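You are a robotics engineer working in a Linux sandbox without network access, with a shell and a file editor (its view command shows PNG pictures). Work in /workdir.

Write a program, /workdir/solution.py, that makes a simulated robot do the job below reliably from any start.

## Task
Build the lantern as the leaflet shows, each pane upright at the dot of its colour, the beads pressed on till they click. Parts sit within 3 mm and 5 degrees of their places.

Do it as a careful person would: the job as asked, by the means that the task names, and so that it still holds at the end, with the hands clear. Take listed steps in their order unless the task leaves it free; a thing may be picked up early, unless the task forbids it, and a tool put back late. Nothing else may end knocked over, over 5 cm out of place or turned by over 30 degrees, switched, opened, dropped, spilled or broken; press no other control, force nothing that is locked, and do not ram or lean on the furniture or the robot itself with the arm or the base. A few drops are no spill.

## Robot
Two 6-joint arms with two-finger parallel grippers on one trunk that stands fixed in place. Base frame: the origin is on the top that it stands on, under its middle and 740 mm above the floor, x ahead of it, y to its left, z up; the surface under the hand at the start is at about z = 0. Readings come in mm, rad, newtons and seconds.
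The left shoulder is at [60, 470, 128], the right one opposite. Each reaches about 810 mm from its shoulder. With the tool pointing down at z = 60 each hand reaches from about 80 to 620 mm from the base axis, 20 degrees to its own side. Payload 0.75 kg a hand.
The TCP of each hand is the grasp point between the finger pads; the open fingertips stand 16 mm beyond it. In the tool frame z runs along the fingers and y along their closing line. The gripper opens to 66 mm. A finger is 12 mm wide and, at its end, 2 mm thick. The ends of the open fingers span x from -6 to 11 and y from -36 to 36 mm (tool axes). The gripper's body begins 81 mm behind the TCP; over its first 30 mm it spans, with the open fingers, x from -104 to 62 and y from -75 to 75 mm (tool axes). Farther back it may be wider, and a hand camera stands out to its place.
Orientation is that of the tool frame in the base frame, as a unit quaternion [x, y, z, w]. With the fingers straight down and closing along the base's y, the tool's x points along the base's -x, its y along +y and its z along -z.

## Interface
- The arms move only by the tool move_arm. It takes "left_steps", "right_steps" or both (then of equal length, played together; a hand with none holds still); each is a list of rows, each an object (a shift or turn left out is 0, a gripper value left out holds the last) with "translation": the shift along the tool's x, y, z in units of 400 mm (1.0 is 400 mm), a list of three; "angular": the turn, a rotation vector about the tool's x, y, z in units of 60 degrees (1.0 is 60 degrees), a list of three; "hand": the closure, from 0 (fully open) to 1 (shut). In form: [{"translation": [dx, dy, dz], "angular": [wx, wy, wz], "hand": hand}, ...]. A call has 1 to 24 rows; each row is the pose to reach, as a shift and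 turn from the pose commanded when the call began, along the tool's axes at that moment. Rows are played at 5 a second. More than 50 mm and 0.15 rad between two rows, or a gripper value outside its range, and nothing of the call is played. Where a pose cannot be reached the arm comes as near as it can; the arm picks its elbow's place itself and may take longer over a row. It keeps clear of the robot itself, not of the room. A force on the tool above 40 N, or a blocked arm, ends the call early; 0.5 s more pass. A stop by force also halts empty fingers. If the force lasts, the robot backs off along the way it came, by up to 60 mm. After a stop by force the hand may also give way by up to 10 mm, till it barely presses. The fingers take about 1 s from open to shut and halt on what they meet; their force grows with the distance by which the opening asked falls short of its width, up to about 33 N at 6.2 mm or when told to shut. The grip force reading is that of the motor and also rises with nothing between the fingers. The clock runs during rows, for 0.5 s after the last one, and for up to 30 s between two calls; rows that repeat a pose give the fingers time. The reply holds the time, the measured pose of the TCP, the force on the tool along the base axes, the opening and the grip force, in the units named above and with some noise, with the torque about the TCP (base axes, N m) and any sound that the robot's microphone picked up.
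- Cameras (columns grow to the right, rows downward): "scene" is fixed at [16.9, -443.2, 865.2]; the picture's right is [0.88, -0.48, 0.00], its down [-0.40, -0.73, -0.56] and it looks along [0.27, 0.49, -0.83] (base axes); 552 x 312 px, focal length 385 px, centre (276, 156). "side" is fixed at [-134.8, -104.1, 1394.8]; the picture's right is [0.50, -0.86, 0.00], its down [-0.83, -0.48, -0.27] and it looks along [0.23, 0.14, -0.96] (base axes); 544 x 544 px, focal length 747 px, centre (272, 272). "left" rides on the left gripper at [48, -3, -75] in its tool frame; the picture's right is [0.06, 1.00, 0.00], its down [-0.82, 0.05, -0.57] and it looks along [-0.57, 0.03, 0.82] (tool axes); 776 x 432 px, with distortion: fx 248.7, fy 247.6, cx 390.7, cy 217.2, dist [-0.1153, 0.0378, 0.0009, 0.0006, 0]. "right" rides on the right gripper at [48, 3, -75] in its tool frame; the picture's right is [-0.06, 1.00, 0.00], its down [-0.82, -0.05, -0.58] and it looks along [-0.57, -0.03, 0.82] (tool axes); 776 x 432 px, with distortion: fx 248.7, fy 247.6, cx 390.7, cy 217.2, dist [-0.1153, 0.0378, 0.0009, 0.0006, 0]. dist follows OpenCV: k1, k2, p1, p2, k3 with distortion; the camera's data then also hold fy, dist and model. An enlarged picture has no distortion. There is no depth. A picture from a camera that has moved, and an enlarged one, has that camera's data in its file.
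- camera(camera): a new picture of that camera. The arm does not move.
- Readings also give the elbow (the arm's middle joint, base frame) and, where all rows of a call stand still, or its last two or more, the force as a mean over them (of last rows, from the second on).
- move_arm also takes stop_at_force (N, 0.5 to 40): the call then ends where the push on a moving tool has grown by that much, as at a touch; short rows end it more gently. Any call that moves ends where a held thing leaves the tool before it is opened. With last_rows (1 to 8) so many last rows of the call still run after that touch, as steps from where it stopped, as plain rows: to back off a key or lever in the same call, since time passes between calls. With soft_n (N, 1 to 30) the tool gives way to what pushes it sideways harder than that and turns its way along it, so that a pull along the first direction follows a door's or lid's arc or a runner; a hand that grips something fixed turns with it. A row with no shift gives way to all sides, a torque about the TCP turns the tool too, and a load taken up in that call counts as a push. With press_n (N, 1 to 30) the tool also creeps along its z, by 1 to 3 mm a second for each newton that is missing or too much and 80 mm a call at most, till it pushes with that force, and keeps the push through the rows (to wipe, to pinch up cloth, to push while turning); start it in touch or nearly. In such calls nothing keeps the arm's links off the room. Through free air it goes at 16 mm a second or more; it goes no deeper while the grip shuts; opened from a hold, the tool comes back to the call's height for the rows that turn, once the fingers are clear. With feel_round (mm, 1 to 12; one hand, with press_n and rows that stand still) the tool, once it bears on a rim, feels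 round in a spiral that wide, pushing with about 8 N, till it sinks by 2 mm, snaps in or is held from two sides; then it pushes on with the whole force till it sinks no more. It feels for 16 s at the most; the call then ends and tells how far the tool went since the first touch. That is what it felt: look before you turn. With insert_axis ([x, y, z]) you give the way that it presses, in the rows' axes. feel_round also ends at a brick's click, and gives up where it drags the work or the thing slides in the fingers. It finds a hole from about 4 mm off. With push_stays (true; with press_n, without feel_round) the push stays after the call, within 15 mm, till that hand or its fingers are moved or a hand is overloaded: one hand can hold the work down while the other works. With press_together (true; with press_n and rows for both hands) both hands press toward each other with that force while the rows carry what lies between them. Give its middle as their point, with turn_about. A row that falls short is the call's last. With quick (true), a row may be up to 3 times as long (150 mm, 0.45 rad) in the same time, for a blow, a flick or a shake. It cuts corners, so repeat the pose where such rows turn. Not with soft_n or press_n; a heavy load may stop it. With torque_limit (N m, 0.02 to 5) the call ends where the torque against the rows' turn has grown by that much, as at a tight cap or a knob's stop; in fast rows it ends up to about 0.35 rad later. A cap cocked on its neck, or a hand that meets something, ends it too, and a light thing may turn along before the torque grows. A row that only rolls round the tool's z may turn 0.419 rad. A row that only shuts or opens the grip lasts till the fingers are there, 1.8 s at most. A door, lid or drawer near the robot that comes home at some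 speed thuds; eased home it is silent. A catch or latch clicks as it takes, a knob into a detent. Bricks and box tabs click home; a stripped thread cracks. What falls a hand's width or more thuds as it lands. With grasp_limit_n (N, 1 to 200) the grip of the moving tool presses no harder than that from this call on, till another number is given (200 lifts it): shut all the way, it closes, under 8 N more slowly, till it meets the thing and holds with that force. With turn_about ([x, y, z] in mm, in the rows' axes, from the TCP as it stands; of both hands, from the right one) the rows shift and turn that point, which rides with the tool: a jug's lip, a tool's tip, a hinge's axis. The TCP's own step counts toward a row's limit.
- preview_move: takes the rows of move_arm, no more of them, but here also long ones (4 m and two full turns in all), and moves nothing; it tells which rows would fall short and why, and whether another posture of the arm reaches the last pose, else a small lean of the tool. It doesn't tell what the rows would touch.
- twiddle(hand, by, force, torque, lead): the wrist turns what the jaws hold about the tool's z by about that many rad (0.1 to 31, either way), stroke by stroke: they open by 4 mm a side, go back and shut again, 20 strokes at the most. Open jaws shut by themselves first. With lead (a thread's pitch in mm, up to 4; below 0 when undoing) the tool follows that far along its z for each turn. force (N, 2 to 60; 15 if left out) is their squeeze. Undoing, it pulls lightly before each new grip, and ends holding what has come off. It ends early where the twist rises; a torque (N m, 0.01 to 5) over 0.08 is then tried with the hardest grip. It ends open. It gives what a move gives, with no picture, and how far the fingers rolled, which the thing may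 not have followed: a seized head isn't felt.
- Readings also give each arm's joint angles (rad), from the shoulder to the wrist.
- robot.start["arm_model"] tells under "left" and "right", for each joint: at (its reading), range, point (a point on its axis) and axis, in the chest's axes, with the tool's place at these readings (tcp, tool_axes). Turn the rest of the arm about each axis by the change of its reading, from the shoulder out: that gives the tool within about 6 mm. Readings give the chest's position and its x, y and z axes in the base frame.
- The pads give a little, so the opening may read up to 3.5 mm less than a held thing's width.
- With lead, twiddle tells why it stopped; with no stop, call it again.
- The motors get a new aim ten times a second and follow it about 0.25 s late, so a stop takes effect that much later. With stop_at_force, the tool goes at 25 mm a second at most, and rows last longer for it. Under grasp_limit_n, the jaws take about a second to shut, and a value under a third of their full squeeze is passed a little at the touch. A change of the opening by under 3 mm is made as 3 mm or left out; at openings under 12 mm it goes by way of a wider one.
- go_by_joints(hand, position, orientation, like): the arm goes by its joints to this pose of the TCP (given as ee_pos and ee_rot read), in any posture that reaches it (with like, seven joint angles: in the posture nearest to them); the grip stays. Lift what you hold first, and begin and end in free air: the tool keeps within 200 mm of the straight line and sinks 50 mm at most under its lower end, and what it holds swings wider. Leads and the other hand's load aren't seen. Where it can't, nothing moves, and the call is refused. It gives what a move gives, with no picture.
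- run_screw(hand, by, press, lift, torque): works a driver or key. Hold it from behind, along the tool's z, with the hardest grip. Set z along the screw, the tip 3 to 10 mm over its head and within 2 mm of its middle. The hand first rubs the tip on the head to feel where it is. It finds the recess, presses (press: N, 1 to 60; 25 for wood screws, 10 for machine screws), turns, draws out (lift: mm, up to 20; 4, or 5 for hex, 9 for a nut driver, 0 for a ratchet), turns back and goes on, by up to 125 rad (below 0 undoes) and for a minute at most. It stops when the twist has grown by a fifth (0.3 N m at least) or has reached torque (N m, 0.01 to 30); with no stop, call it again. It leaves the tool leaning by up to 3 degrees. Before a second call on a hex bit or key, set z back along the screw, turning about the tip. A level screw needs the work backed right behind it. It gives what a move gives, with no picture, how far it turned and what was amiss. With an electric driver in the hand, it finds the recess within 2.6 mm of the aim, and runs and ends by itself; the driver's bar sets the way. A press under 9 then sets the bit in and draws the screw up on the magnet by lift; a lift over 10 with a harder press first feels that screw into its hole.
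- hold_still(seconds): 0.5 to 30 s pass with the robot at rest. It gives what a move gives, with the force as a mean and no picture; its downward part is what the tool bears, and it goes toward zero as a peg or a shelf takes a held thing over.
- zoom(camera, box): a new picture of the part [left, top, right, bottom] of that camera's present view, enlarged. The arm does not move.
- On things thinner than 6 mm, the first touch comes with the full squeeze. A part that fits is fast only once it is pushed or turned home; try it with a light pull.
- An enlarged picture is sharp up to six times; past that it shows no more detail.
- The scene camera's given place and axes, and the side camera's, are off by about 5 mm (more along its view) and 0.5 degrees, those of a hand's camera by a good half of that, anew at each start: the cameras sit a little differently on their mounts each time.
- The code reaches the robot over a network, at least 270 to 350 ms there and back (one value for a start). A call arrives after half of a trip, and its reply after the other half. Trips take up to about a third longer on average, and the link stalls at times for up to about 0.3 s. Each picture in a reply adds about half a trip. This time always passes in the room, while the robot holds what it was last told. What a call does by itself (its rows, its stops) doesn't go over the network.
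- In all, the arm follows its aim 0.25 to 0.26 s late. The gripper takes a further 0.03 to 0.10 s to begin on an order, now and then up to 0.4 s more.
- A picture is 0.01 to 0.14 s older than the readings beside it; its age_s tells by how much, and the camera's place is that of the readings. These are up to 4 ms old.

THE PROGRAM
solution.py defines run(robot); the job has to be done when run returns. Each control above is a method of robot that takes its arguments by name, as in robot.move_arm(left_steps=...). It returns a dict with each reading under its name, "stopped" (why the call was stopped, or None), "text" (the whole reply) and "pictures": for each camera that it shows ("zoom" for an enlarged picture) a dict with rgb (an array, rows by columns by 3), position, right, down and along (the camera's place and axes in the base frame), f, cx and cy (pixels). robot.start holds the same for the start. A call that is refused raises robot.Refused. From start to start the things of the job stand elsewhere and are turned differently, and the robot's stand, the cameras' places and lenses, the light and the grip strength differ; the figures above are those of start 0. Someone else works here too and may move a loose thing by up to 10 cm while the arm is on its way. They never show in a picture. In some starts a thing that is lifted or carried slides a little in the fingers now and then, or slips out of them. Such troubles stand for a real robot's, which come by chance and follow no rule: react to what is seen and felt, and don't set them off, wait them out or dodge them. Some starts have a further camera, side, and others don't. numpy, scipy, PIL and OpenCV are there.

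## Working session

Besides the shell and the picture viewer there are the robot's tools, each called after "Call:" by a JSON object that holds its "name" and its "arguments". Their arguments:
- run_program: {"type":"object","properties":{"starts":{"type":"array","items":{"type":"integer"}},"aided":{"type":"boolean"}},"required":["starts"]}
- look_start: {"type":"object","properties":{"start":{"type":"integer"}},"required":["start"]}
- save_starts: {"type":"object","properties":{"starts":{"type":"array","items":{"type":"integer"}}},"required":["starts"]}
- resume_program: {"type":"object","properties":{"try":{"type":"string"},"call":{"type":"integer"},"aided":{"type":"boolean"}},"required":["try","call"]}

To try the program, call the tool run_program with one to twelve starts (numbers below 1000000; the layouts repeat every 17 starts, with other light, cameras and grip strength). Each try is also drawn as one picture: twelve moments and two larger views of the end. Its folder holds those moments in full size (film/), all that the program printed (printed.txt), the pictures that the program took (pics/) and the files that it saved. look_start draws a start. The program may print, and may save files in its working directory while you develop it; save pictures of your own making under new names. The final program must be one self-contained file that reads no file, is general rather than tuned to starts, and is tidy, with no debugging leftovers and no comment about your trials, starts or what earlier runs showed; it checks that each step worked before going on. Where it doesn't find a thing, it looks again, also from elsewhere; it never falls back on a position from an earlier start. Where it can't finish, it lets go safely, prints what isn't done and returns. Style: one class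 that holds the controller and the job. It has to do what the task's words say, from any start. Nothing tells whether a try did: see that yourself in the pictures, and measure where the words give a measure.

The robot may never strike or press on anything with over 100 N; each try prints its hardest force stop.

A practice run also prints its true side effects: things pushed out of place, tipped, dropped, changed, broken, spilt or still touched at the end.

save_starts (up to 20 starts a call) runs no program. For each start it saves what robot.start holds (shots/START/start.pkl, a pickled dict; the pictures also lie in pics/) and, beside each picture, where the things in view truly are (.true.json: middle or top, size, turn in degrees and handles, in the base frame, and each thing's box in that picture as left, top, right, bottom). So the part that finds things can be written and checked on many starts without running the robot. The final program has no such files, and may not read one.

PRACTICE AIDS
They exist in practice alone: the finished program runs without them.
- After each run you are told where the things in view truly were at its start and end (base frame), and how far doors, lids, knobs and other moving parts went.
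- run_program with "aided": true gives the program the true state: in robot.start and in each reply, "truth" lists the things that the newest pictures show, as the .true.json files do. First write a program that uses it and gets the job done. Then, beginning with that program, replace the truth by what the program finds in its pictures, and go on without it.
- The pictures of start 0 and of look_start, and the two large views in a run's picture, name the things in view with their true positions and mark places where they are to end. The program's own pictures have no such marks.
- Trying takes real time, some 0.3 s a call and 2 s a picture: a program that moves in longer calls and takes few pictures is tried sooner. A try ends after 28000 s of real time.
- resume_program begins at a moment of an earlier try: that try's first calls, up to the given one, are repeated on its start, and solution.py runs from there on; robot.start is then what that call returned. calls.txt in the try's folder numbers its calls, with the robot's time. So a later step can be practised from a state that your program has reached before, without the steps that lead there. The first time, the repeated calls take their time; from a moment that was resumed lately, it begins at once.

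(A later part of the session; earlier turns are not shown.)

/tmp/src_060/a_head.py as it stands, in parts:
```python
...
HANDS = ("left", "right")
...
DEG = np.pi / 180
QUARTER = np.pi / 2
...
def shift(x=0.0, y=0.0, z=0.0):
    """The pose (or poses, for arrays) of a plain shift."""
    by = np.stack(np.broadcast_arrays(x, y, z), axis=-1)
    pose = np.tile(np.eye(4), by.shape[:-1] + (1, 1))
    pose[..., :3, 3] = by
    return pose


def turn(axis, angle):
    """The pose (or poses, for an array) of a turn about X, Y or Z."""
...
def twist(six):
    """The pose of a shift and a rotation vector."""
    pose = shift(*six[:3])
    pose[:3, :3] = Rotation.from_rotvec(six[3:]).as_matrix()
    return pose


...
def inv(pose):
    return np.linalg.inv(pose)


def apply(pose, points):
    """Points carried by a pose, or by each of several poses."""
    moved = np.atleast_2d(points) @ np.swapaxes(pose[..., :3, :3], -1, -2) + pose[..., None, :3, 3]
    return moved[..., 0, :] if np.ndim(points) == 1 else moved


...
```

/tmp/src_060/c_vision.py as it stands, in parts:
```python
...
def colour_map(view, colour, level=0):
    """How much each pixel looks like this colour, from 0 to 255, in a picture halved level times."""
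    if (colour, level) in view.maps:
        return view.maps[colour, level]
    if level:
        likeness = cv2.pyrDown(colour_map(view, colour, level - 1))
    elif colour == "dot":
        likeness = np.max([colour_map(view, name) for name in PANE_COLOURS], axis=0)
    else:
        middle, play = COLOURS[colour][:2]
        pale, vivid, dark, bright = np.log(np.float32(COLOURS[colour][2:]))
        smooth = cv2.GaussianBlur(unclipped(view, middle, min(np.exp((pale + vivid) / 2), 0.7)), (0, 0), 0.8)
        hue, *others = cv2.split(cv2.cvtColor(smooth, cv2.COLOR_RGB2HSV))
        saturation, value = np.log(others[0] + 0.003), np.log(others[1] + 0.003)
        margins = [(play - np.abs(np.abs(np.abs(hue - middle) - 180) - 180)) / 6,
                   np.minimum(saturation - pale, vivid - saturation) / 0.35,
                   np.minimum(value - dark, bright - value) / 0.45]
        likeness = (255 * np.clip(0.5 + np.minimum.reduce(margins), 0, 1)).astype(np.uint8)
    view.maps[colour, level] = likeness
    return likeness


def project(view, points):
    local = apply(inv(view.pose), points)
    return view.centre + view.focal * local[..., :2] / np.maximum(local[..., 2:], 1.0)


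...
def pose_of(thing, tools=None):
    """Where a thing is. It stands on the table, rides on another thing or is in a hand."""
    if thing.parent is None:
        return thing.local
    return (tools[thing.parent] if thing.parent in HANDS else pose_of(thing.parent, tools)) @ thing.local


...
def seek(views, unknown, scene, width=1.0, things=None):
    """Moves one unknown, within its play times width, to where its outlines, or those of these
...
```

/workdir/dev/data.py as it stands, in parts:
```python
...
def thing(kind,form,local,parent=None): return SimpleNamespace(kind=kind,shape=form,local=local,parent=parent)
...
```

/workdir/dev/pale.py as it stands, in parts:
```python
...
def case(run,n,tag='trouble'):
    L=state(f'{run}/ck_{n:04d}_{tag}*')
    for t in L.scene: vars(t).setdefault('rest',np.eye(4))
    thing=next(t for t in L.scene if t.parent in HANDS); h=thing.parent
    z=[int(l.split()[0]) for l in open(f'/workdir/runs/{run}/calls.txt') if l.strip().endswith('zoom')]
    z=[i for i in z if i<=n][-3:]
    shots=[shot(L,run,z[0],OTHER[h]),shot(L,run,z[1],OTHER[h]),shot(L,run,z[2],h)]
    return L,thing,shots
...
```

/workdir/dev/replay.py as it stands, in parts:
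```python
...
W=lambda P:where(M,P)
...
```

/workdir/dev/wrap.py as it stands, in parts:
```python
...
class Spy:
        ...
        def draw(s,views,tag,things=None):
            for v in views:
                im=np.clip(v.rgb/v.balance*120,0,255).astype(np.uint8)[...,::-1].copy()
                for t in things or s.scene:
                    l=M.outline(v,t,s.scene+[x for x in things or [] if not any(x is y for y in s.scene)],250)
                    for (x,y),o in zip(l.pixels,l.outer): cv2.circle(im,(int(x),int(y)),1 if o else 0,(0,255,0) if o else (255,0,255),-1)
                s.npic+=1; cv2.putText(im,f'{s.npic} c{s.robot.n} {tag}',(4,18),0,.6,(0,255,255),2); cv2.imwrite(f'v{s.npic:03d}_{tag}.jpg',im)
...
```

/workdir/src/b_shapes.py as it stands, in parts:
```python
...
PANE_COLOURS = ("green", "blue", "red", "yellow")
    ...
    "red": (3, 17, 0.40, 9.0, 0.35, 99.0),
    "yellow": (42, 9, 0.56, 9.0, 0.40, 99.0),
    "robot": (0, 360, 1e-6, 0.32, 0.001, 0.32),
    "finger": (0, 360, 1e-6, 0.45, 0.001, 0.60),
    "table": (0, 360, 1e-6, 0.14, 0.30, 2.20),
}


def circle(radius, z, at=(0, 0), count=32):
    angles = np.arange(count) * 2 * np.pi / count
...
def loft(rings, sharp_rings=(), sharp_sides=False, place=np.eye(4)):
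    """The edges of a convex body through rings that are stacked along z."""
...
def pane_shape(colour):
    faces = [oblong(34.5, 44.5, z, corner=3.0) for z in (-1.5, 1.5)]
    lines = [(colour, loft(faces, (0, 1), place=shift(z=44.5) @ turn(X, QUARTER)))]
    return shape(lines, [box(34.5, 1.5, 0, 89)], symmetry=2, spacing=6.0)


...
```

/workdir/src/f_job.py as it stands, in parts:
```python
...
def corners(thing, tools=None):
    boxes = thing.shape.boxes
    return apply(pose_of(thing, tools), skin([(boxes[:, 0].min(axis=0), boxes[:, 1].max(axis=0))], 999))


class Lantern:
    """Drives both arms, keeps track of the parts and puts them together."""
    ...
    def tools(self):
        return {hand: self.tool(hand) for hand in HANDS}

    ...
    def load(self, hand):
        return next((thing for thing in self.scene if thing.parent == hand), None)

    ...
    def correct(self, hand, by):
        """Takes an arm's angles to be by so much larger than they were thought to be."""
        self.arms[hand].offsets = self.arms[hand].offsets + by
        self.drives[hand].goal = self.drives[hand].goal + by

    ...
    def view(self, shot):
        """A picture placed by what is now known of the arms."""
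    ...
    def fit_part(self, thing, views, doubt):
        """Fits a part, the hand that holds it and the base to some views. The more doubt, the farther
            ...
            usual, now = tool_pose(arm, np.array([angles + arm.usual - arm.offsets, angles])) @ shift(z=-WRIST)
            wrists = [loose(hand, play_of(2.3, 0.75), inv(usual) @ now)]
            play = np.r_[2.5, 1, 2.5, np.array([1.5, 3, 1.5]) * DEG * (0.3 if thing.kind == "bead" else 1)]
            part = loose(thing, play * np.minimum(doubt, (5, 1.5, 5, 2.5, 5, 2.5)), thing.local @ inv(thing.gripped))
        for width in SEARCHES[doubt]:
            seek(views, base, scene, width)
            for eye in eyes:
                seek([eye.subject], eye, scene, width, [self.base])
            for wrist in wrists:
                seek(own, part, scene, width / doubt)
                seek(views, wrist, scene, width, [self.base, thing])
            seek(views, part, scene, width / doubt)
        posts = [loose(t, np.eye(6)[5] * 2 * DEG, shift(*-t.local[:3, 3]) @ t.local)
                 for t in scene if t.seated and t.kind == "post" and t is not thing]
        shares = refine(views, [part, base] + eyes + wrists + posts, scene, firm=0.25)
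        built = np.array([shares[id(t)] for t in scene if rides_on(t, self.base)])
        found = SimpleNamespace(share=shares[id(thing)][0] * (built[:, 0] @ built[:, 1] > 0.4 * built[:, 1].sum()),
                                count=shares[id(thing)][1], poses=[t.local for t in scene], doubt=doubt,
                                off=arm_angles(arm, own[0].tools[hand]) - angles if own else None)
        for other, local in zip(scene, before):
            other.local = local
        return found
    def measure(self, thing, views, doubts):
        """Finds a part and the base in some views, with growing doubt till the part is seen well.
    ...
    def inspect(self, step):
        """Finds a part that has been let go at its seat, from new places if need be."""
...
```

View /workdir/m1.png

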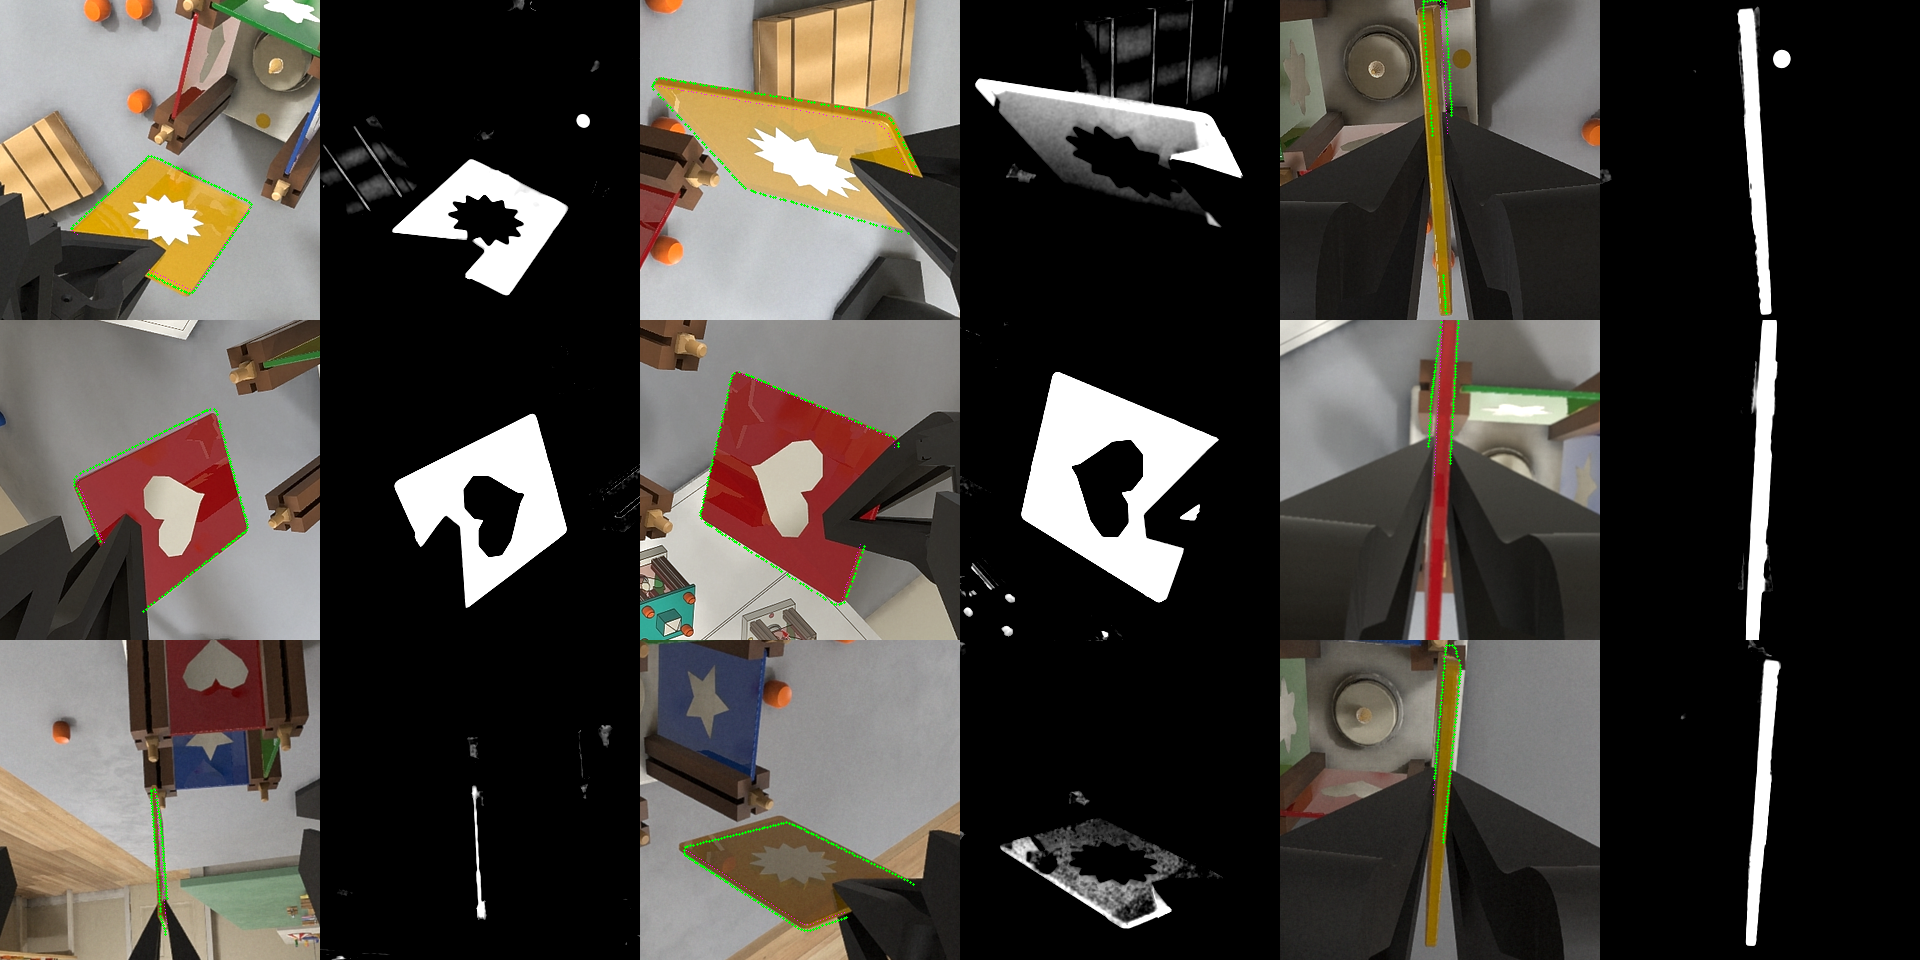

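```bash
cd /workdir && python3 - <<'EOF'
import re
p='src/b_shapes.py'; s=open(p).read()
s=s.replace('''    "yellow": (42, 9, 0.56, 9.0, 0.40, 99.0),
''','''    "yellow": (42, 9, 0.56, 9.0, 0.40, 99.0),
    "straw": (38, 13, 0.27, 9.0, 0.30, 99.0),
''')
s=s.replace('''    "table": (0, 360, 1e-6, 0.14, 0.30, 2.20),
}
''','''    "table": (0, 360, 1e-6, 0.14, 0.30, 2.20),
}
# Looks that take in several colours, each with its weight. The yellow pane pales when seen aslant.
BLENDS = {"dot": dict.fromkeys(PANE_COLOURS, 1.0), "gold": {"yellow": 1.0, "straw": 0.6}}
''')
s=s.replace('''    lines = [(colour, loft(faces, (0, 1), place=shift(z=44.5) @ turn(X, QUARTER)))]''','''    lines = [("gold" if colour == "yellow" else colour, loft(faces, (0, 1), place=shift(z=44.5) @ turn(X, QUARTER)))]''')
open(p,'w').write(s)
p='src/c_vision.py'; s=open(p).read()
s=s.replace('''    elif colour == "dot":
        likeness = np.max([colour_map(view, name) for name in PANE_COLOURS], axis=0)
''','''    elif colour in BLENDS:
        likeness = np.uint8(np.max([weight * colour_map(view, name) for name, weight in BLENDS[colour].items()], axis=0))
''')
open(p,'w').write(s)
EOF
cd dev && cat > pale3.py <<'EOF'
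from pale import *
import b_shapes
VAR={'old':{'yellow':1.0},'b4':{'yellow':1.0,'straw':.4},'b6':{'yellow':1.0,'straw':.6},'b8':{'yellow':1.0,'straw':.8}}
def cases():
    out=[('063_start158',n,'trouble') for n in (537,565,695,763,789,852)]
    for f in sorted(glob.glob('/workdir/runs/0[56]*/ck_*_lined.pkl')):
        run=f.split('/')[-2]; n=int(f.split('/')[-1].split('_')[1])
        d=os.path.dirname(f); k=sum(int(os.path.basename(g).split('_')[1])<n for g in glob.glob(d+'/ck_*_fit_pane.pkl'))
        r=sum(int(os.path.basename(g).split('_')[1])<n for g in glob.glob(d+'/ck_*_fit_post.pkl'))
        if k==3 and r==4 and os.path.isdir(d+'/pics'): out.append((run,n,'lined'))
    return out
if __name__=='__main__':
    part=int(sys.argv[1]); res=[]
    for run,n,tag in cases()[part::2]:
        try: L,thing,shots=case(run,n,tag)
        except Exception as e: continue
        if thing.colour!='yellow': continue
        thing.shape=pane_shape('yellow')
        before=[t.local for t in L.scene]; g=thing.gripped; l0=thing.local; offs={h:L.arms[h].offsets for h in HANDS}
        row={}
        for name,b in VAR.items():
            b_shapes.BLENDS['gold']=b; views=[L.view(s) for s in shots]; row[name]=[]
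            for ang,dx in ((0,0),(9,4),(-12,-4)):
                for t,p in zip(L.scene,before): t.local=p
                for h in HANDS: L.arms[h].offsets=offs[h]
                thing.local=thing.gripped=shift(dx,0,0)@turn(Y,ang*DEG)@l0
                best=None; count=1
                sh=[]
                f0=L.fit_part
                def spy(*a): r=f0(*a); sh.append(r); return r
                L.fit_part=spy; ok=L.measure(thing,views,(1,5)); del L.fit_part
                share=next((r.share for r in sh if any(p is thing.local for p in r.poses)),0)
                row[name].append((ok,share,apply(inv(L.base.local)@pose_of(thing,L.tools()),np.array([(-34,0,0),(34,0,0)]))))
            for h in HANDS: L.arms[h].offsets=offs[h]
        ref=np.median([r[2] for k in ('b4','b6','b8') for r in row[k]],axis=0)
        print(run,n,' | '.join(k+' '+' '.join(f'{100*r[1]:2.0f}:{np.abs(r[2]-ref).max():4.1f}' if r[0] else '   --  ' for r in v) for k,v in row.items()),flush=True)
EOF
(OMP_NUM_THREADS=1 timeout 560 python3 pale3.py 0 > /tmp/p0.txt 2>&1 & OMP_NUM_THREADS=1 timeout 560 python3 pale3.py 1 > /tmp/p1.txt 2>&1; wait); cat /tmp/p0.txt /tmp/p1.txt
```

```text
063_start158 537 old 53: 7.2    --      --   | b4 59: 2.6 79: 7.4 66:43.2 | b6 57: 2.4 66: 8.4 64:43.0 | b8 73: 5.4 70: 8.4 56: 7.9
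063_start158 695 old    --      --   56: 1.4 | b4 84: 1.4 85: 1.4 84: 1.3 | b6    --      --      --   | b8 83: 0.9    --   89: 1.3
063_start158 789 old    --      --      --   | b4 61: 0.8 76: 7.0    --   | b6 63: 0.2 72: 7.5    --   | b8 64: 0.0 72: 7.5 50:38.3
050_start100 489 old 63: 0.1 62: 0.4 60: 1.3 | b4 63: 0.1 62: 0.4 61: 1.2 | b6 64: 0.0 62: 0.4 64: 0.1 | b8 64: 0.1 62: 0.4 64: 0.1
050_start101 518 old 84: 2.9 63:11.7 88: 0.5 | b4 84: 2.9 79: 7.2 79: 0.6 | b6 85: 2.6 83: 3.2 79: 0.6 | b8 91: 0.2 94: 1.4 95: 1.7
050_start101 646 old 62: 0.1 59: 0.8 60: 0.7 | b4 83: 0.0 78: 0.3 79: 0.5 | b6 85: 0.0 83: 0.3 86: 0.0 | b8 86: 0.0 84: 0.3 86: 0.1
050_start103 596 old 95: 0.0 91: 0.3 94: 0.2 | b4 96: 0.0 86: 1.8 95: 0.3 | b6 97: 0.0 95: 0.2 95: 0.3 | b8 97: 0.0 93: 0.3 96: 0.3
050_start105 605 old 58: 0.1 55: 1.3 56: 0.8 | b4 69: 0.1 68: 1.3 69: 0.7 | b6 72: 0.1 69: 1.1 70: 0.6 | b8 74: 0.8 71: 1.2 72: 0.6
050_start106 668 old 84: 0.2 85: 0.4 82: 0.4 | b4 91: 0.1 91: 0.4 87: 0.4 | b6 91: 0.1 92: 0.5 91: 0.0 | b8 91: 0.0 91: 0.5 87: 1.4
050_start108 500 old 92: 0.1 92: 0.2 96: 1.1 | b4 93: 0.1 90: 0.2 96: 1.1 | b6 93: 0.1 93: 0.2 96: 1.1 | b8 93: 0.1 93: 0.3 96: 1.1
050_start98 598 old 85: 0.3 79: 0.6 76: 2.1 | b4 91: 0.1 79: 0.6 75: 2.0 | b6 92: 0.1 91: 0.2 92: 0.3 | b8 93: 0.1 91: 0.2 92: 0.3
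050_start99 482 old 80: 0.0 71: 0.6 71: 1.8 | b4 83: 0.0 81: 0.3 82: 0.4 | b6 84: 0.0 81: 0.3 84: 0.0 | b8 84: 0.0 81: 0.3 83: 0.3
051_start110 458 old 83: 0.0 82: 0.4 80: 0.4 | b4 83: 0.0 82: 0.4 75: 1.5 | b6 84: 0.0 82: 0.4 80: 0.4 | b8 84: 0.0 82: 0.4 84: 0.0
051_start112 478 old 76: 0.7 73: 1.4 71: 1.6 | b4 84: 0.2 77: 0.3 83: 0.8 | b6 80: 0.3 77: 0.3 79: 0.4 | b8 80: 0.2 84: 0.3 75: 2.6
051_start114 538 old 90: 0.0 89: 0.2 90: 0.3 | b4 91: 0.0 89: 0.2 90: 0.3 | b6 90: 0.0 89: 0.2 89: 0.3 | b8 90: 0.0 89: 0.2 90: 0.3
051_start115 733 old 93: 0.5 88: 0.5 96: 0.7 | b4 94: 0.4 91: 0.5 95: 0.7 | b6 95: 0.2 91: 0.5 96: 0.8 | b8 93: 0.2 91: 0.6 97: 0.8
051_start117 584 old 89: 0.0 88: 0.1 90: 0.2 | b4 90: 0.0 89: 0.1 91: 0.2 | b6 90: 0.0 89: 0.1 91: 0.2 | b8 90: 0.0 79: 2.0 90: 0.2
051_start118 613 old 85: 0.5 89: 1.1 89: 0.4 | b4 88: 0.2 78: 6.1 91: 0.5 | b6 90: 0.1 83: 5.4 90: 1.2 | b8 90: 0.1 81: 5.6 91: 0.8
051_start120 715 old 88: 0.0 81: 1.0 89: 0.3 | b4 89: 0.0 83: 1.0 90: 0.1 | b6 89: 0.1 83: 1.0 92: 0.3 | b8 91: 0.0 84: 1.0 92: 0.3
062_start137 465 old 86: 0.0 83: 0.5 88: 0.4 | b4 89: 0.0 86: 0.4 92: 0.4 | b6 89: 0.0 87: 0.4 91: 0.4 | b8 90: 0.0 88: 0.4 86: 0.7
062_start153 576 old    --      --      --   | b4 79: 0.2 82: 0.7 76: 0.9 | b6 80: 0.2 82: 0.8 76: 0.9 | b8 80: 0.2 82: 0.9 77: 0.9
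063_start158 877 old 55: 0.1    --   54:10.5 | b4 76: 0.0 73: 3.0 63:14.3 | b6 76: 0.8 74: 2.8 56:19.2 | b8 77: 0.1 76: 2.8 60:18.3
063_start158 565 old    --      --   53:50.5 | b4 55:10.7 76: 5.5 50:37.8 | b6    --   74: 4.8 53:40.2 | b8 60: 9.1 78: 5.6 69: 5.5
063_start158 763 old    --      --      --   | b4 82: 0.9 62: 3.8    --   | b6 78: 2.0 78: 2.2 51:23.2 | b8 81: 1.8 80: 2.0 53:12.3
063_start158 852 old    --      --      --   | b4 76: 0.4 54: 7.9    --   | b6 72: 2.3 79: 0.8 65:39.2 | b8 82: 0.8 80: 0.8 66:38.9
050_start100 572 old 64: 0.0 63: 0.3 63: 0.1 | b4 65: 0.0 64: 0.3 65: 0.0 | b6 64: 0.0 63: 0.3 60: 3.2 | b8 65: 0.0 64: 0.2    --  
050_start101 592 old 81: 0.1 82: 1.6 84: 0.6 | b4 83: 0.1 86: 1.6 82: 0.1 | b6 84: 0.0 84: 1.6 83: 0.0 | b8 84: 0.0 83: 0.5 83: 0.2
050_start102 1070 old 67: 0.3 62: 0.3 68: 0.3 | b4 85: 0.2 92: 0.6 78: 0.7 | b6 81: 0.3 92: 0.7 79: 0.7 | b8 93: 0.2 92: 0.8 76: 0.6
050_start104 501 old 83: 0.0 82: 0.2 73: 1.3 | b4 83: 0.0 83: 0.2 83: 0.4 | b6 83: 0.0 83: 0.2 82: 0.4 | b8 83: 0.0 83: 0.2 82: 0.4
050_start105 615 old 73: 0.3 71: 1.1 74: 1.7 | b4 74: 0.1 77: 0.4 73: 1.0 | b6 76: 0.1 73: 1.5 76: 0.1 | b8 75: 0.0 77: 0.5 73: 0.9
050_start107 521 old 56: 0.3 51: 1.2 51: 0.6 | b4 72: 0.3 68: 1.2 69: 0.6 | b6 67: 2.8 70: 1.3 68: 0.6 | b8 73: 2.5 70: 1.3 71: 0.4
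050_start97 531 old 97: 0.0 97: 0.3 97: 0.3 | b4 97: 0.0 96: 0.3 98: 0.3 | b6 97: 0.0 96: 0.2 98: 0.3 | b8 97: 0.0 98: 0.3 96: 0.4
050_start98 697 old 84: 0.3 84: 0.3 86: 0.2 | b4 88: 0.1 89: 0.2 89: 0.2 | b6 90: 0.0 91: 0.1 90: 0.2 | b8 91: 0.1 91: 0.1 92: 0.2
051_start109 497 old 74: 0.0 76: 0.2 66: 0.7 | b4 75: 0.0 75: 0.2 67: 0.7 | b6 75: 0.0 77: 0.2 67: 0.7 | b8 75: 0.0 77: 0.2 68: 0.7
051_start111 481 old 89: 0.1 89: 0.1 83: 1.7 | b4 95: 0.0 95: 0.1 95: 0.0 | b6 95: 0.0 95: 0.1 95: 0.0 | b8 95: 0.0 95: 0.1 95: 0.0
051_start113 504 old 85: 0.0 70: 5.7 85: 0.1 | b4 89: 0.0 77: 5.6 88: 0.1 | b6 89: 0.0 75: 5.5 88: 0.2 | b8 89: 0.1 78: 5.4 80: 4.1
051_start115 684 old 80: 0.1 74: 0.7 80: 0.3 | b4 97: 0.0 91: 0.8 96: 0.3 | b6 96: 0.0 91: 0.7 96: 0.3 | b8 96: 0.0 91: 0.9 96: 0.3
051_start116 470 old 81: 0.1 75: 0.3 81: 0.2 | b4 84: 0.0 78: 0.3 75: 0.9 | b6 83: 0.0 77: 0.3 77: 0.8 | b8 79: 0.1 76: 0.3 79: 0.7
051_start118 528 old 72: 0.2 71: 0.3 72: 0.2 | b4 90: 0.2 89: 0.3 90: 0.2 | b6 93: 0.2 93: 0.3 93: 0.2 | b8 94: 0.2 94: 0.3 94: 0.2
051_start119 569 old 56: 0.2 55: 0.5    --   | b4 84: 0.1 81: 0.7 69: 4.6 | b6 85: 0.0 81: 0.7 86: 0.1 | b8 86: 0.1 81: 0.8 81: 1.0
062_start136 607 old 59: 1.8    --   57: 1.5 | b4 78: 1.6 82: 1.8 77: 0.9 | b6 78: 1.5 83: 1.8 52:21.2 | b8 79: 1.4 84: 1.8    --  
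062_start149 502 old 95: 0.0 96: 0.2 92: 0.4 | b4 91: 0.2 94: 0.7 94: 0.5 | b6 96: 0.0 93: 0.6 93: 0.6 | b8 96: 0.0 93: 0.6 93: 0.5
063_start158 630 old 52: 9.3    --   56:29.3 | b4    --   69:21.1 63:23.2 | b6    --   69:21.1 60:25.8 | b8 72:17.1 75:20.9    --  
```

```bash
cd /workdir/dev && cat > pale4.py <<'EOF'
from pale import *
import b_shapes
b_shapes.BLENDS['gold']={'yellow':1,'straw':.7}
ims=[]; refs={}
for n,tag in ((537,'trouble'),(565,'trouble'),(630,'lined'),(789,'trouble')):
    L,thing,shots=case('063_start158',n,tag); thing.shape=pane_shape('yellow'); views=[L.view(s) for s in shots]; l0=thing.local; R=[]
    for ang in (-12,-6,0,6,12,18):
        for dx in (-6,0,6):
            thing.local=thing.gripped=shift(dx,0,0)@turn(Y,ang*DEG)@l0
            f=L.fit_part(thing,views,1); R.append((f.share,f.count,ang,dx,f))
    R.sort(key=lambda r:-r[0]); i=[t is thing for t in L.scene].index(True)
    print(n,[(round(r[0],2),int(r[1]),W(r[4].poses[i]@inv(l0))) for r in R[:4]])
    f=R[0][4]
    for t,p in zip(L.scene,f.poses): t.local=p
    L.correct(thing.parent,f.off); views=[L.view(s) for s in shots]
    row=[]
    for v in views:
        px=project(v,corners(thing,v.tools)); c=(px.min(0)+px.max(0))/2; x0=int(np.clip(c[0]-160,0,776-320)); y0=int(np.clip(c[1]-160,0,432-320))
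        row+=[draw(v,[thing],L.scene,150)[y0:y0+320,x0:x0+320],cv2.cvtColor(colour_map(v,'gold'),cv2.COLOR_GRAY2BGR)[y0:y0+320,x0:x0+320]]
    ims.append(np.hstack(row))
cv2.imwrite('/workdir/m1.png',np.vstack(ims))
EOF
OMP_NUM_THREADS=1 python3 pale4.py
```

```text
537 [(np.float64(0.72), 358, '(-1.3 -0.2 3.0|-0.2 6.1 0.2)'), (np.float64(0.72), 357, '(-1.7 -0.2 2.9|-0.2 7.1 0.1)'), (np.float64(0.68), 360, '(-0.9 -0.2 2.7|-0.2 6.8 0.2)'), (np.float64(0.65), 376, '(2.7 -0.1 2.8|-0.1 3.5 -0.0)')]
565 [(np.float64(0.65), 385, '(-2.5 0.4 -0.0|0.1 6.8 0.6)'), (np.float64(0.6), 388, '(-2.3 0.3 0.6|0.2 5.7 0.6)'), (np.float64(0.55), 408, '(-0.6 0.5 -0.9|0.3 5.5 0.6)'), (np.float64(0.55), 372, '(-6.5 -0.6 -0.2|0.2 5.8 2.1)')]
630 [(np.float64(0.76), 411, '(0.6 -0.1 0.6|-1.1 17.2 1.3)'), (np.float64(0.74), 343, '(5.8 0.1 0.4|-1.1 11.2 1.2)'), (np.float64(0.73), 337, '(6.7 0.1 0.1|-1.0 8.8 1.4)'), (np.float64(0.71), 344, '(1.4 -0.3 -0.5|-0.9 12.8 2.4)')]
789 [(np.float64(0.77), 340, '(-1.6 0.1 2.4|0.1 5.5 0.5)'), (np.float64(0.74), 343, '(-1.9 0.1 2.5|0.1 6.7 0.3)'), (np.float64(0.72), 326, '(-6.3 -0.3 2.8|0.1 6.6 1.3)'), (np.float64(0.71), 317, '(-5.1 -0.6 1.7|0.7 3.5 1.9)')]
```

View /workdir/m1.png

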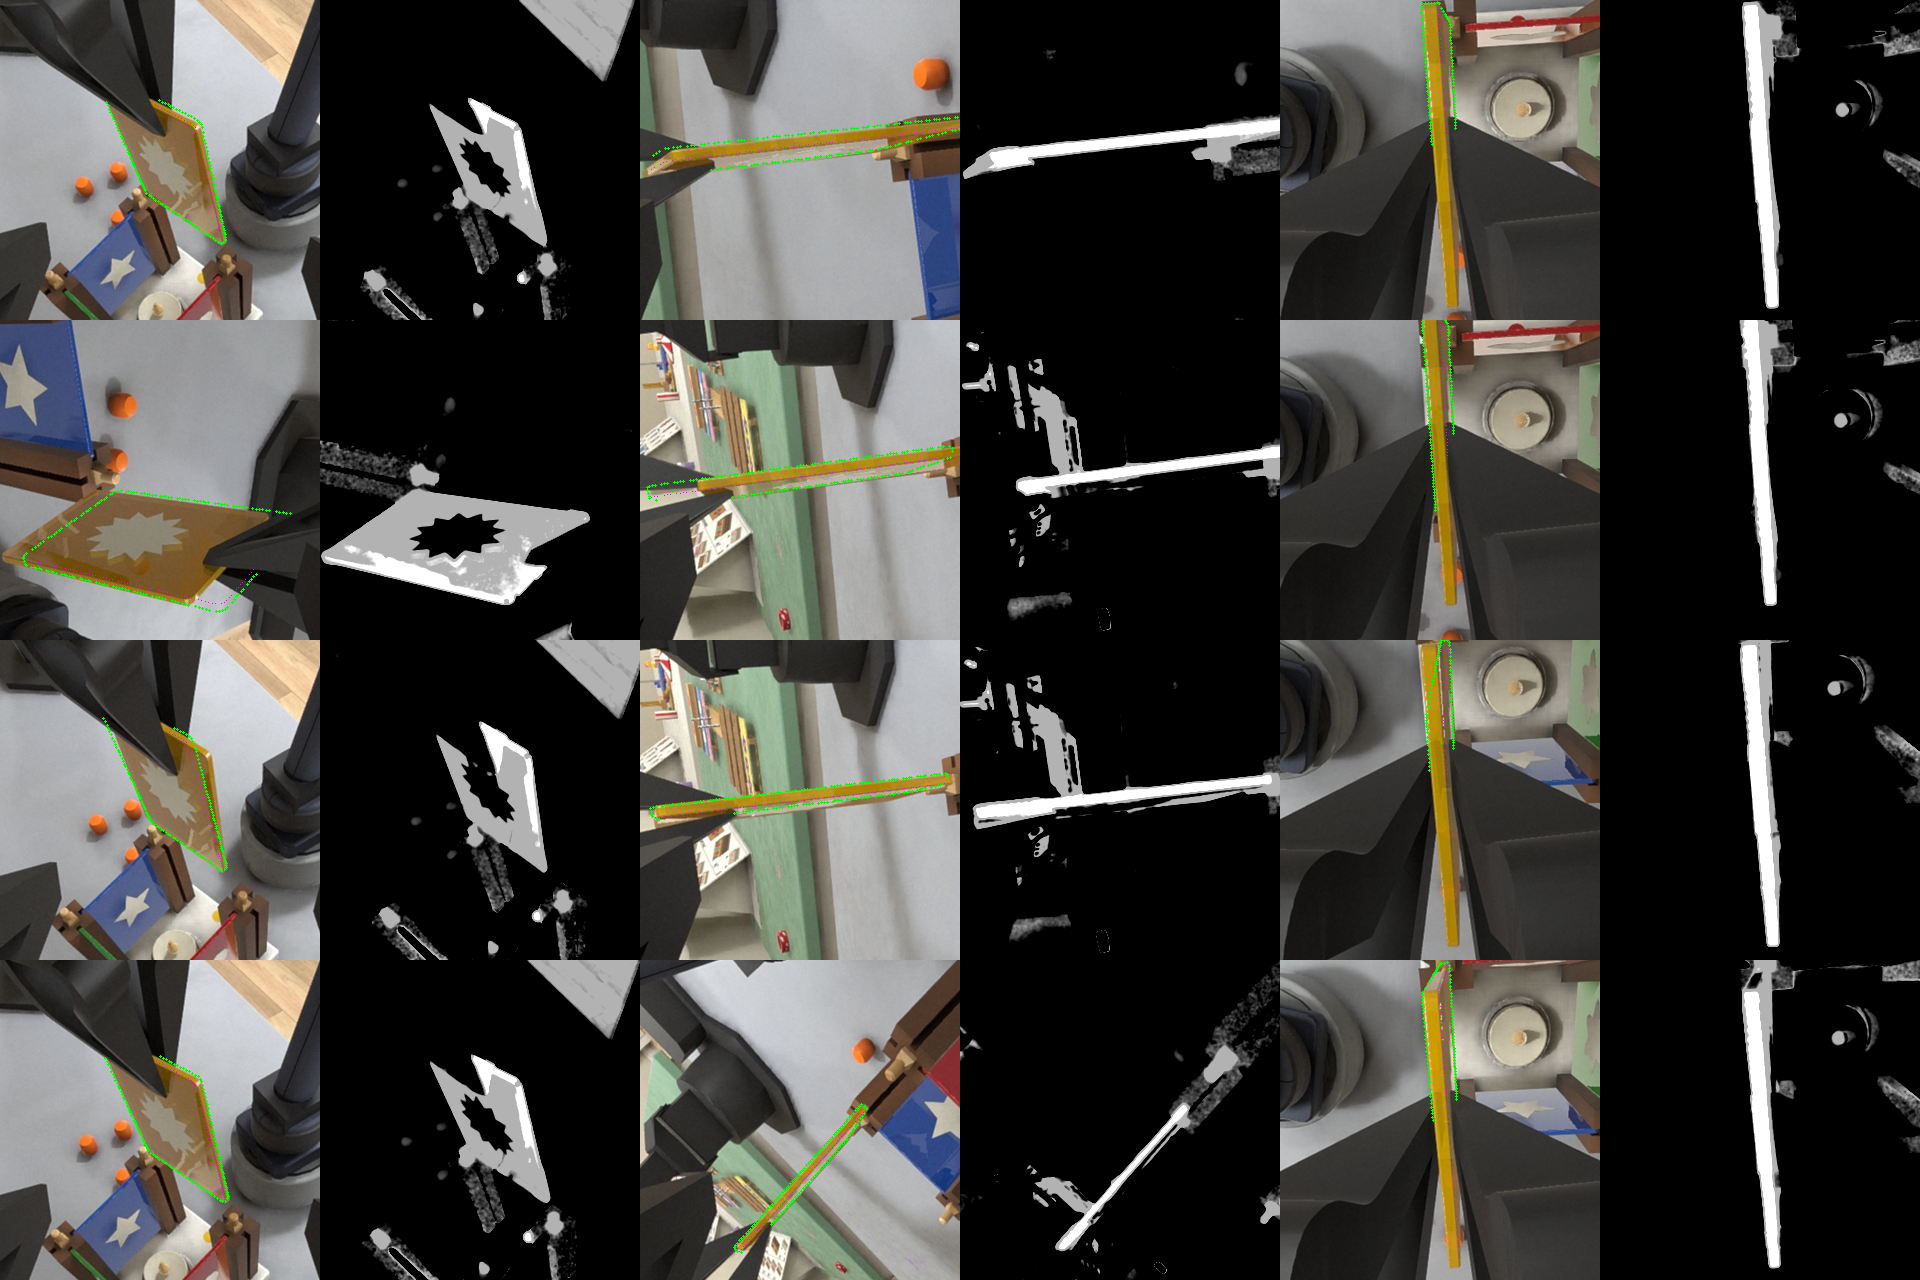

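```bash
cd /workdir/dev && cat > pale5.py <<'EOF'
from pale import *
import b_shapes
b_shapes.BLENDS['gold']={'yellow':1,'straw':.7}
real=M.seek
for n,tag in ((565,'trouble'),(630,'lined'),(789,'trouble'),(695,'trouble')):
    L,thing,shots=case('063_start158',n,tag); thing.shape=pane_shape('yellow'); views=[L.view(s) for s in shots]; l0=thing.local; thing.gripped=l0
    def spy(views,u,scene,width=1,things=None):
        g=real(views,u,scene,width,things)
        if u.subject is thing or isinstance(u.subject,str): print('   ',len(views),'part' if u.subject is thing else 'wrist',round(width,2),round(g,3),W(thing.local@inv(l0)) if u.subject is thing else u.moved*u.play*(1,1,1,57,57,57))
        return g
    M.seek=spy; f=L.fit_part(thing,views,5); M.seek=real
    i=[t is thing for t in L.scene].index(True)
    print(n,f.share,W(f.poses[i]@inv(l0)))
    R=[]
    for ang in (-12,0,12,24):
        for dx in (-8,0,8):
          for dz in (-8,0,8):
            thing.local=thing.gripped=shift(dx,0,dz)@turn(Y,ang*DEG)@l0
            f=L.fit_part(thing,views,1); R.append((f.share,f.count,ang,dx,f))
    R.sort(key=lambda r:-r[0]); i=[t is thing for t in L.scene].index(True)
    print(n,[(round(r[0],2),int(r[1]),W(r[4].poses[i]@inv(l0))) for r in R[:3]])
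EOF
OMP_NUM_THREADS=1 python3 pale5.py
```

```text
    1 part 0.6 0.726 (-13.0 0.3 -1.3|1.8 -12.5 -0.8)
    3 wrist 3 0.393 [ 1.37 -0.83  0.75 -0.13 -0.05  0.55]
    3 part 0.6 0.392 (-11.5 -2.3 8.9|-0.1 -9.9 3.1)
    1 part 0.2 0.703 (-18.4 -2.2 8.5|0.2 -16.5 2.6)
    3 wrist 1 0.411 [ 1.71 -1.44  0.65 -0.2  -0.09  0.67]
    3 part 0.2 0.41 (-21.7 -2.6 7.8|0.3 -17.2 3.0)
    1 part 0.08 0.746 (-22.2 -2.7 7.1|0.1 -17.6 3.0)
    3 wrist 0.4 0.424 [ 1.36 -1.83  0.36 -0.26 -0.04  0.62]
    3 part 0.08 0.409 (-21.7 -2.8 6.8|0.2 -17.4 3.0)
565 0.3374233128834356 (-19.1 -0.2 3.0|2.1 -15.3 -0.3)
565 [(np.float64(0.75), 381, '(-6.0 -0.4 11.4|-0.2 6.3 0.2)'), (np.float64(0.75), 381, '(-7.1 -0.4 11.1|-0.2 8.0 0.3)'), (np.float64(0.73), 385, '(-4.4 -0.3 10.4|-0.2 6.4 0.3)')]
    1 part 0.6 0.635 (-8.3 -0.1 0.8|1.2 -4.4 -1.9)
    3 wrist 3 0.423 [-0.89 -1.09  0.78 -0.16  0.36  0.41]
    3 part 0.6 0.359 (4.9 -1.1 1.1|-0.9 -2.6 2.2)
    1 part 0.2 0.623 (-0.2 -0.8 1.7|-0.3 -3.7 1.9)
    3 wrist 1 0.455 [-0.44 -0.52  1.   -0.1   0.29  0.39]
    3 part 0.2 0.411 (-1.2 -0.9 3.1|-0.5 -1.1 2.0)
    1 part 0.08 0.608 (-1.2 -1.0 2.9|-0.5 -1.3 2.0)
    3 wrist 0.4 0.456 [-0.44 -0.52  1.   -0.1   0.29  0.39]
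    3 part 0.08 0.412 (-1.2 -1.0 2.9|-0.5 -1.3 2.0)
630 0.493006993006993 (-2.3 -0.8 3.7|-0.6 -1.9 1.7)
630 [(np.float64(0.71), 344, '(1.4 -0.3 -0.5|-0.9 12.8 2.4)'), (np.float64(0.69), 351, '(10.2 0.6 -4.1|-0.8 11.7 -0.3)'), (np.float64(0.69), 349, '(9.4 0.2 0.6|-1.1 10.4 1.3)')]
    1 part 0.6 0.661 (-7.1 0.0 -4.2|1.6 -6.9 0.5)
    3 wrist 3 0.418 [-0.15 -1.46  0.18 -0.3   0.09 -0.09]
    3 part 0.6 0.496 (1.1 -0.9 -1.2|0.6 -4.6 3.1)
    1 part 0.2 0.626 (-1.3 -0.4 -1.1|1.2 -11.3 1.0)
    3 wrist 1 0.45 [-1.59 -0.8  -0.33 -0.16  0.41  0.28]
    3 part 0.2 0.485 (-0.4 -0.4 -1.6|1.1 -4.7 2.2)
    1 part 0.08 0.58 (-0.9 -0.4 -2.0|1.1 -5.5 1.6)
    3 wrist 0.4 0.484 [-1.6  -0.89 -0.29 -0.19  0.42  0.36]
    3 part 0.08 0.516 (-0.8 -0.5 -1.2|0.9 -3.6 1.9)
789 0.6461538461538462 (-2.2 -0.8 2.4|0.4 0.6 2.6)
789 [(np.float64(0.75), 343, '(-3.0 0.0 4.5|-0.0 7.4 0.3)'), (np.float64(0.74), 343, '(-1.9 0.1 2.5|0.1 6.7 0.3)'), (np.float64(0.7), 320, '(-5.8 -0.7 1.9|0.6 3.6 2.2)')]
    1 part 0.6 0.584 (-9.3 1.1 6.8|-0.2 25.3 -5.0)
    3 wrist 3 0.366 [-0.85  7.87  2.1   1.24  0.17  0.41]
    3 part 0.6 0.292 (-1.9 0.8 -9.5|0.3 23.6 -4.7)
    1 part 0.2 0.506 (-0.6 1.3 0.4|2.8 24.0 -4.2)
    3 wrist 1 0.297 [-0.74  6.47  1.77  1.02  0.1   0.43]
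    3 part 0.2 0.312 (-2.8 1.6 2.5|0.9 27.6 -4.9)
    1 part 0.08 0.474 (-6.1 1.6 0.8|0.8 25.8 -4.6)
    3 wrist 0.4 0.33 [-0.73  6.64  1.55  1.05  0.15  0.41]
    3 part 0.08 0.31 (-6.2 1.6 0.8|0.7 27.8 -4.7)
695 0.517426273458445 (2.0 1.4 -1.6|-0.3 21.9 -2.3)
695 [(np.float64(0.66), 372, '(6.8 1.5 -6.4|-0.6 18.3 -1.8)'), (np.float64(0.57), 369, '(2.4 1.4 -0.7|-0.8 17.2 -2.4)'), (np.float64(0.56), 374, '(6.3 1.3 0.5|-0.6 18.3 -2.0)')]
```

```bash
cd /workdir/dev && cat > pale6.py <<'EOF'
from pale import *
import b_shapes,inspect,textwrap
b_shapes.BLENDS['gold']={'yellow':1,'straw':.7}
SRC=textwrap.dedent(inspect.getsource(Lantern.fit_part))
OLD='''        for wrist in wrists:
            seek(own, part, scene, width / doubt)
            seek(views, wrist, scene, width, [self.base, thing])
        seek(views, part, scene, width / doubt)
'''
M.SLIP=np.array([1,0,1,0,1,0.]); 
LOOPS={'V0':OLD,
'V1':'''        for wrist in wrists:
            seek(own, part, scene, width / doubt * (1-SLIP))
            seek(views, wrist, scene, width, [self.base, thing])
        seek(views, part, scene, width / doubt)
''',
'V2':'''        for wrist in wrists:
            seek(own, part, scene, width / doubt * (1-SLIP))
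            seek(views, wrist, scene, width, [self.base, thing])
        seek(views, part, scene, width / doubt * (0.15+0.85*SLIP))
''',
'V3':'''        for wrist in wrists:
            seek([e.subject for e in eyes], part, scene, width / doubt * SLIP)
            seek(own, part, scene, width / doubt * (1-SLIP))
            seek(views, wrist, scene, width, [self.base, thing])
        seek(views, part, scene, min(width,1) / doubt)
''',
'V4':'''        for wrist in wrists:
            seek(own, part, scene, width / doubt * (1-SLIP))
            seek(views, wrist, scene, min(width,1), [self.base, thing])
        seek(views, part, scene, width / doubt * SLIP)
''',
}
assert OLD in SRC
def variant(k):
    ns={}; exec(SRC.replace(OLD,LOOPS[k]),vars(M),ns); return ns['fit_part']
def cases():
    out=[('063_start158',n,'trouble') for n in (537,565,763,789,852)]+[('063_start158',630,'lined'),('063_start158',877,'lined')]
    for f in sorted(glob.glob('/workdir/runs/0[56]*/ck_*_lined.pkl')):
        run=f.split('/')[-2]; n=int(f.split('/')[-1].split('_')[1])
        d=os.path.dirname(f); k=sum(int(os.path.basename(g).split('_')[1])<n for g in glob.glob(d+'/ck_*_fit_pane.pkl'))
        r=sum(int(os.path.basename(g).split('_')[1])<n for g in glob.glob(d+'/ck_*_fit_post.pkl'))
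        if k<4 and r==4 and os.path.isdir(d+'/pics') and run!='063_start158': out.append((run,n,'lined'))
    return out[:7]+out[7::3]
if __name__=='__main__':
    part=int(sys.argv[1]); names=sys.argv[2].split(','); F={k:variant(k) for k in names}; rng=np.random.default_rng(part); allr=[]
    for run,n,tag in cases()[part::2]:
        try: L,thing,shots=case(run,n,tag)
        except Exception as e: continue
        if thing.kind!='pane': continue
        for t in L.scene:
            if t.kind=='pane': t.shape=pane_shape(t.colour)
        before=[t.local for t in L.scene]; l0=thing.local; offs={h:L.arms[h].offsets for h in HANDS}
        row={}; views=[L.view(s) for s in shots]
        starts=[np.eye(4)]+[shift(*rng.normal(0,s,3)*(1,.05,1))@twist(np.r_[0,0,0,rng.normal(0,1,3)*(.5,1.6*s,.5)*DEG]) for s in (2,6,8)]
        for name in names:
            row[name]=[]
            for P in starts:
                for t,p in zip(L.scene,before): t.local=p
                for h in HANDS: L.arms[h].offsets=offs[h]
                thing.local=thing.gripped=P@l0
                sh=[]
                def spy(*a): r=F[name](L,*a); sh.append(r); return r
                L.fit_part=spy; ok=L.measure(thing,views,(1,5)); del L.fit_part
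                share=next((r.share for r in sh if any(p is thing.local for p in r.poses)),0)
                row[name].append((ok,share,apply(inv(L.base.local)@pose_of(thing,L.tools()),np.array([(-34,0,0),(34,0,0)]))))
        top=sorted((r for v in row.values() for r in v),key=lambda r:-r[1])[:3]; ref=np.median([r[2] for r in top],axis=0)
        print(f'{run:13}{n:5}',thing.colour[:3],' | '.join(k+' '+' '.join(f'{100*r[1]:2.0f}:{np.abs(r[2]-ref).max():4.1f}' if r[0] else '   --  ' for r in v) for k,v in row.items()),flush=True)
        allr.append({k:[np.abs(r[2]-ref).max() if r[0] else np.nan for r in v] for k,v in row.items()})
        pickle.dump(allr,open(f'/tmp/pale6_{part}.pkl','wb'))
EOF
cat > pale7.py <<'EOF'
import pickle,numpy as np
R=pickle.load(open('/tmp/pale6_0.pkl','rb'))+pickle.load(open('/tmp/pale6_1.pkl','rb'))
print(len(R))
for k in R[0]:
    e=np.array([r[k] for r in R]); print(k,'fail',np.isnan(e).sum(0),'>5',(e>5).sum(0),'>2',(e>2).sum(0),'>1',(e>1).sum(0),'med',np.nanmedian(e,0).round(2))
EOF
(OMP_NUM_THREADS=1 python3 pale6.py 0 V0,V1,V2,V3,V4 > /tmp/p0.txt 2>&1 & OMP_NUM_THREADS=1 python3 pale6.py 1 V0,V1,V2,V3,V4 > /tmp/p1.txt 2>&1; wait); grep -h start158 /tmp/p0.txt /tmp/p1.txt; python3 pale7.py
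```

```text
Still running in the background as job /tmp/bash_jobs.1000/48c7f323cbdd (pid 14641).
```

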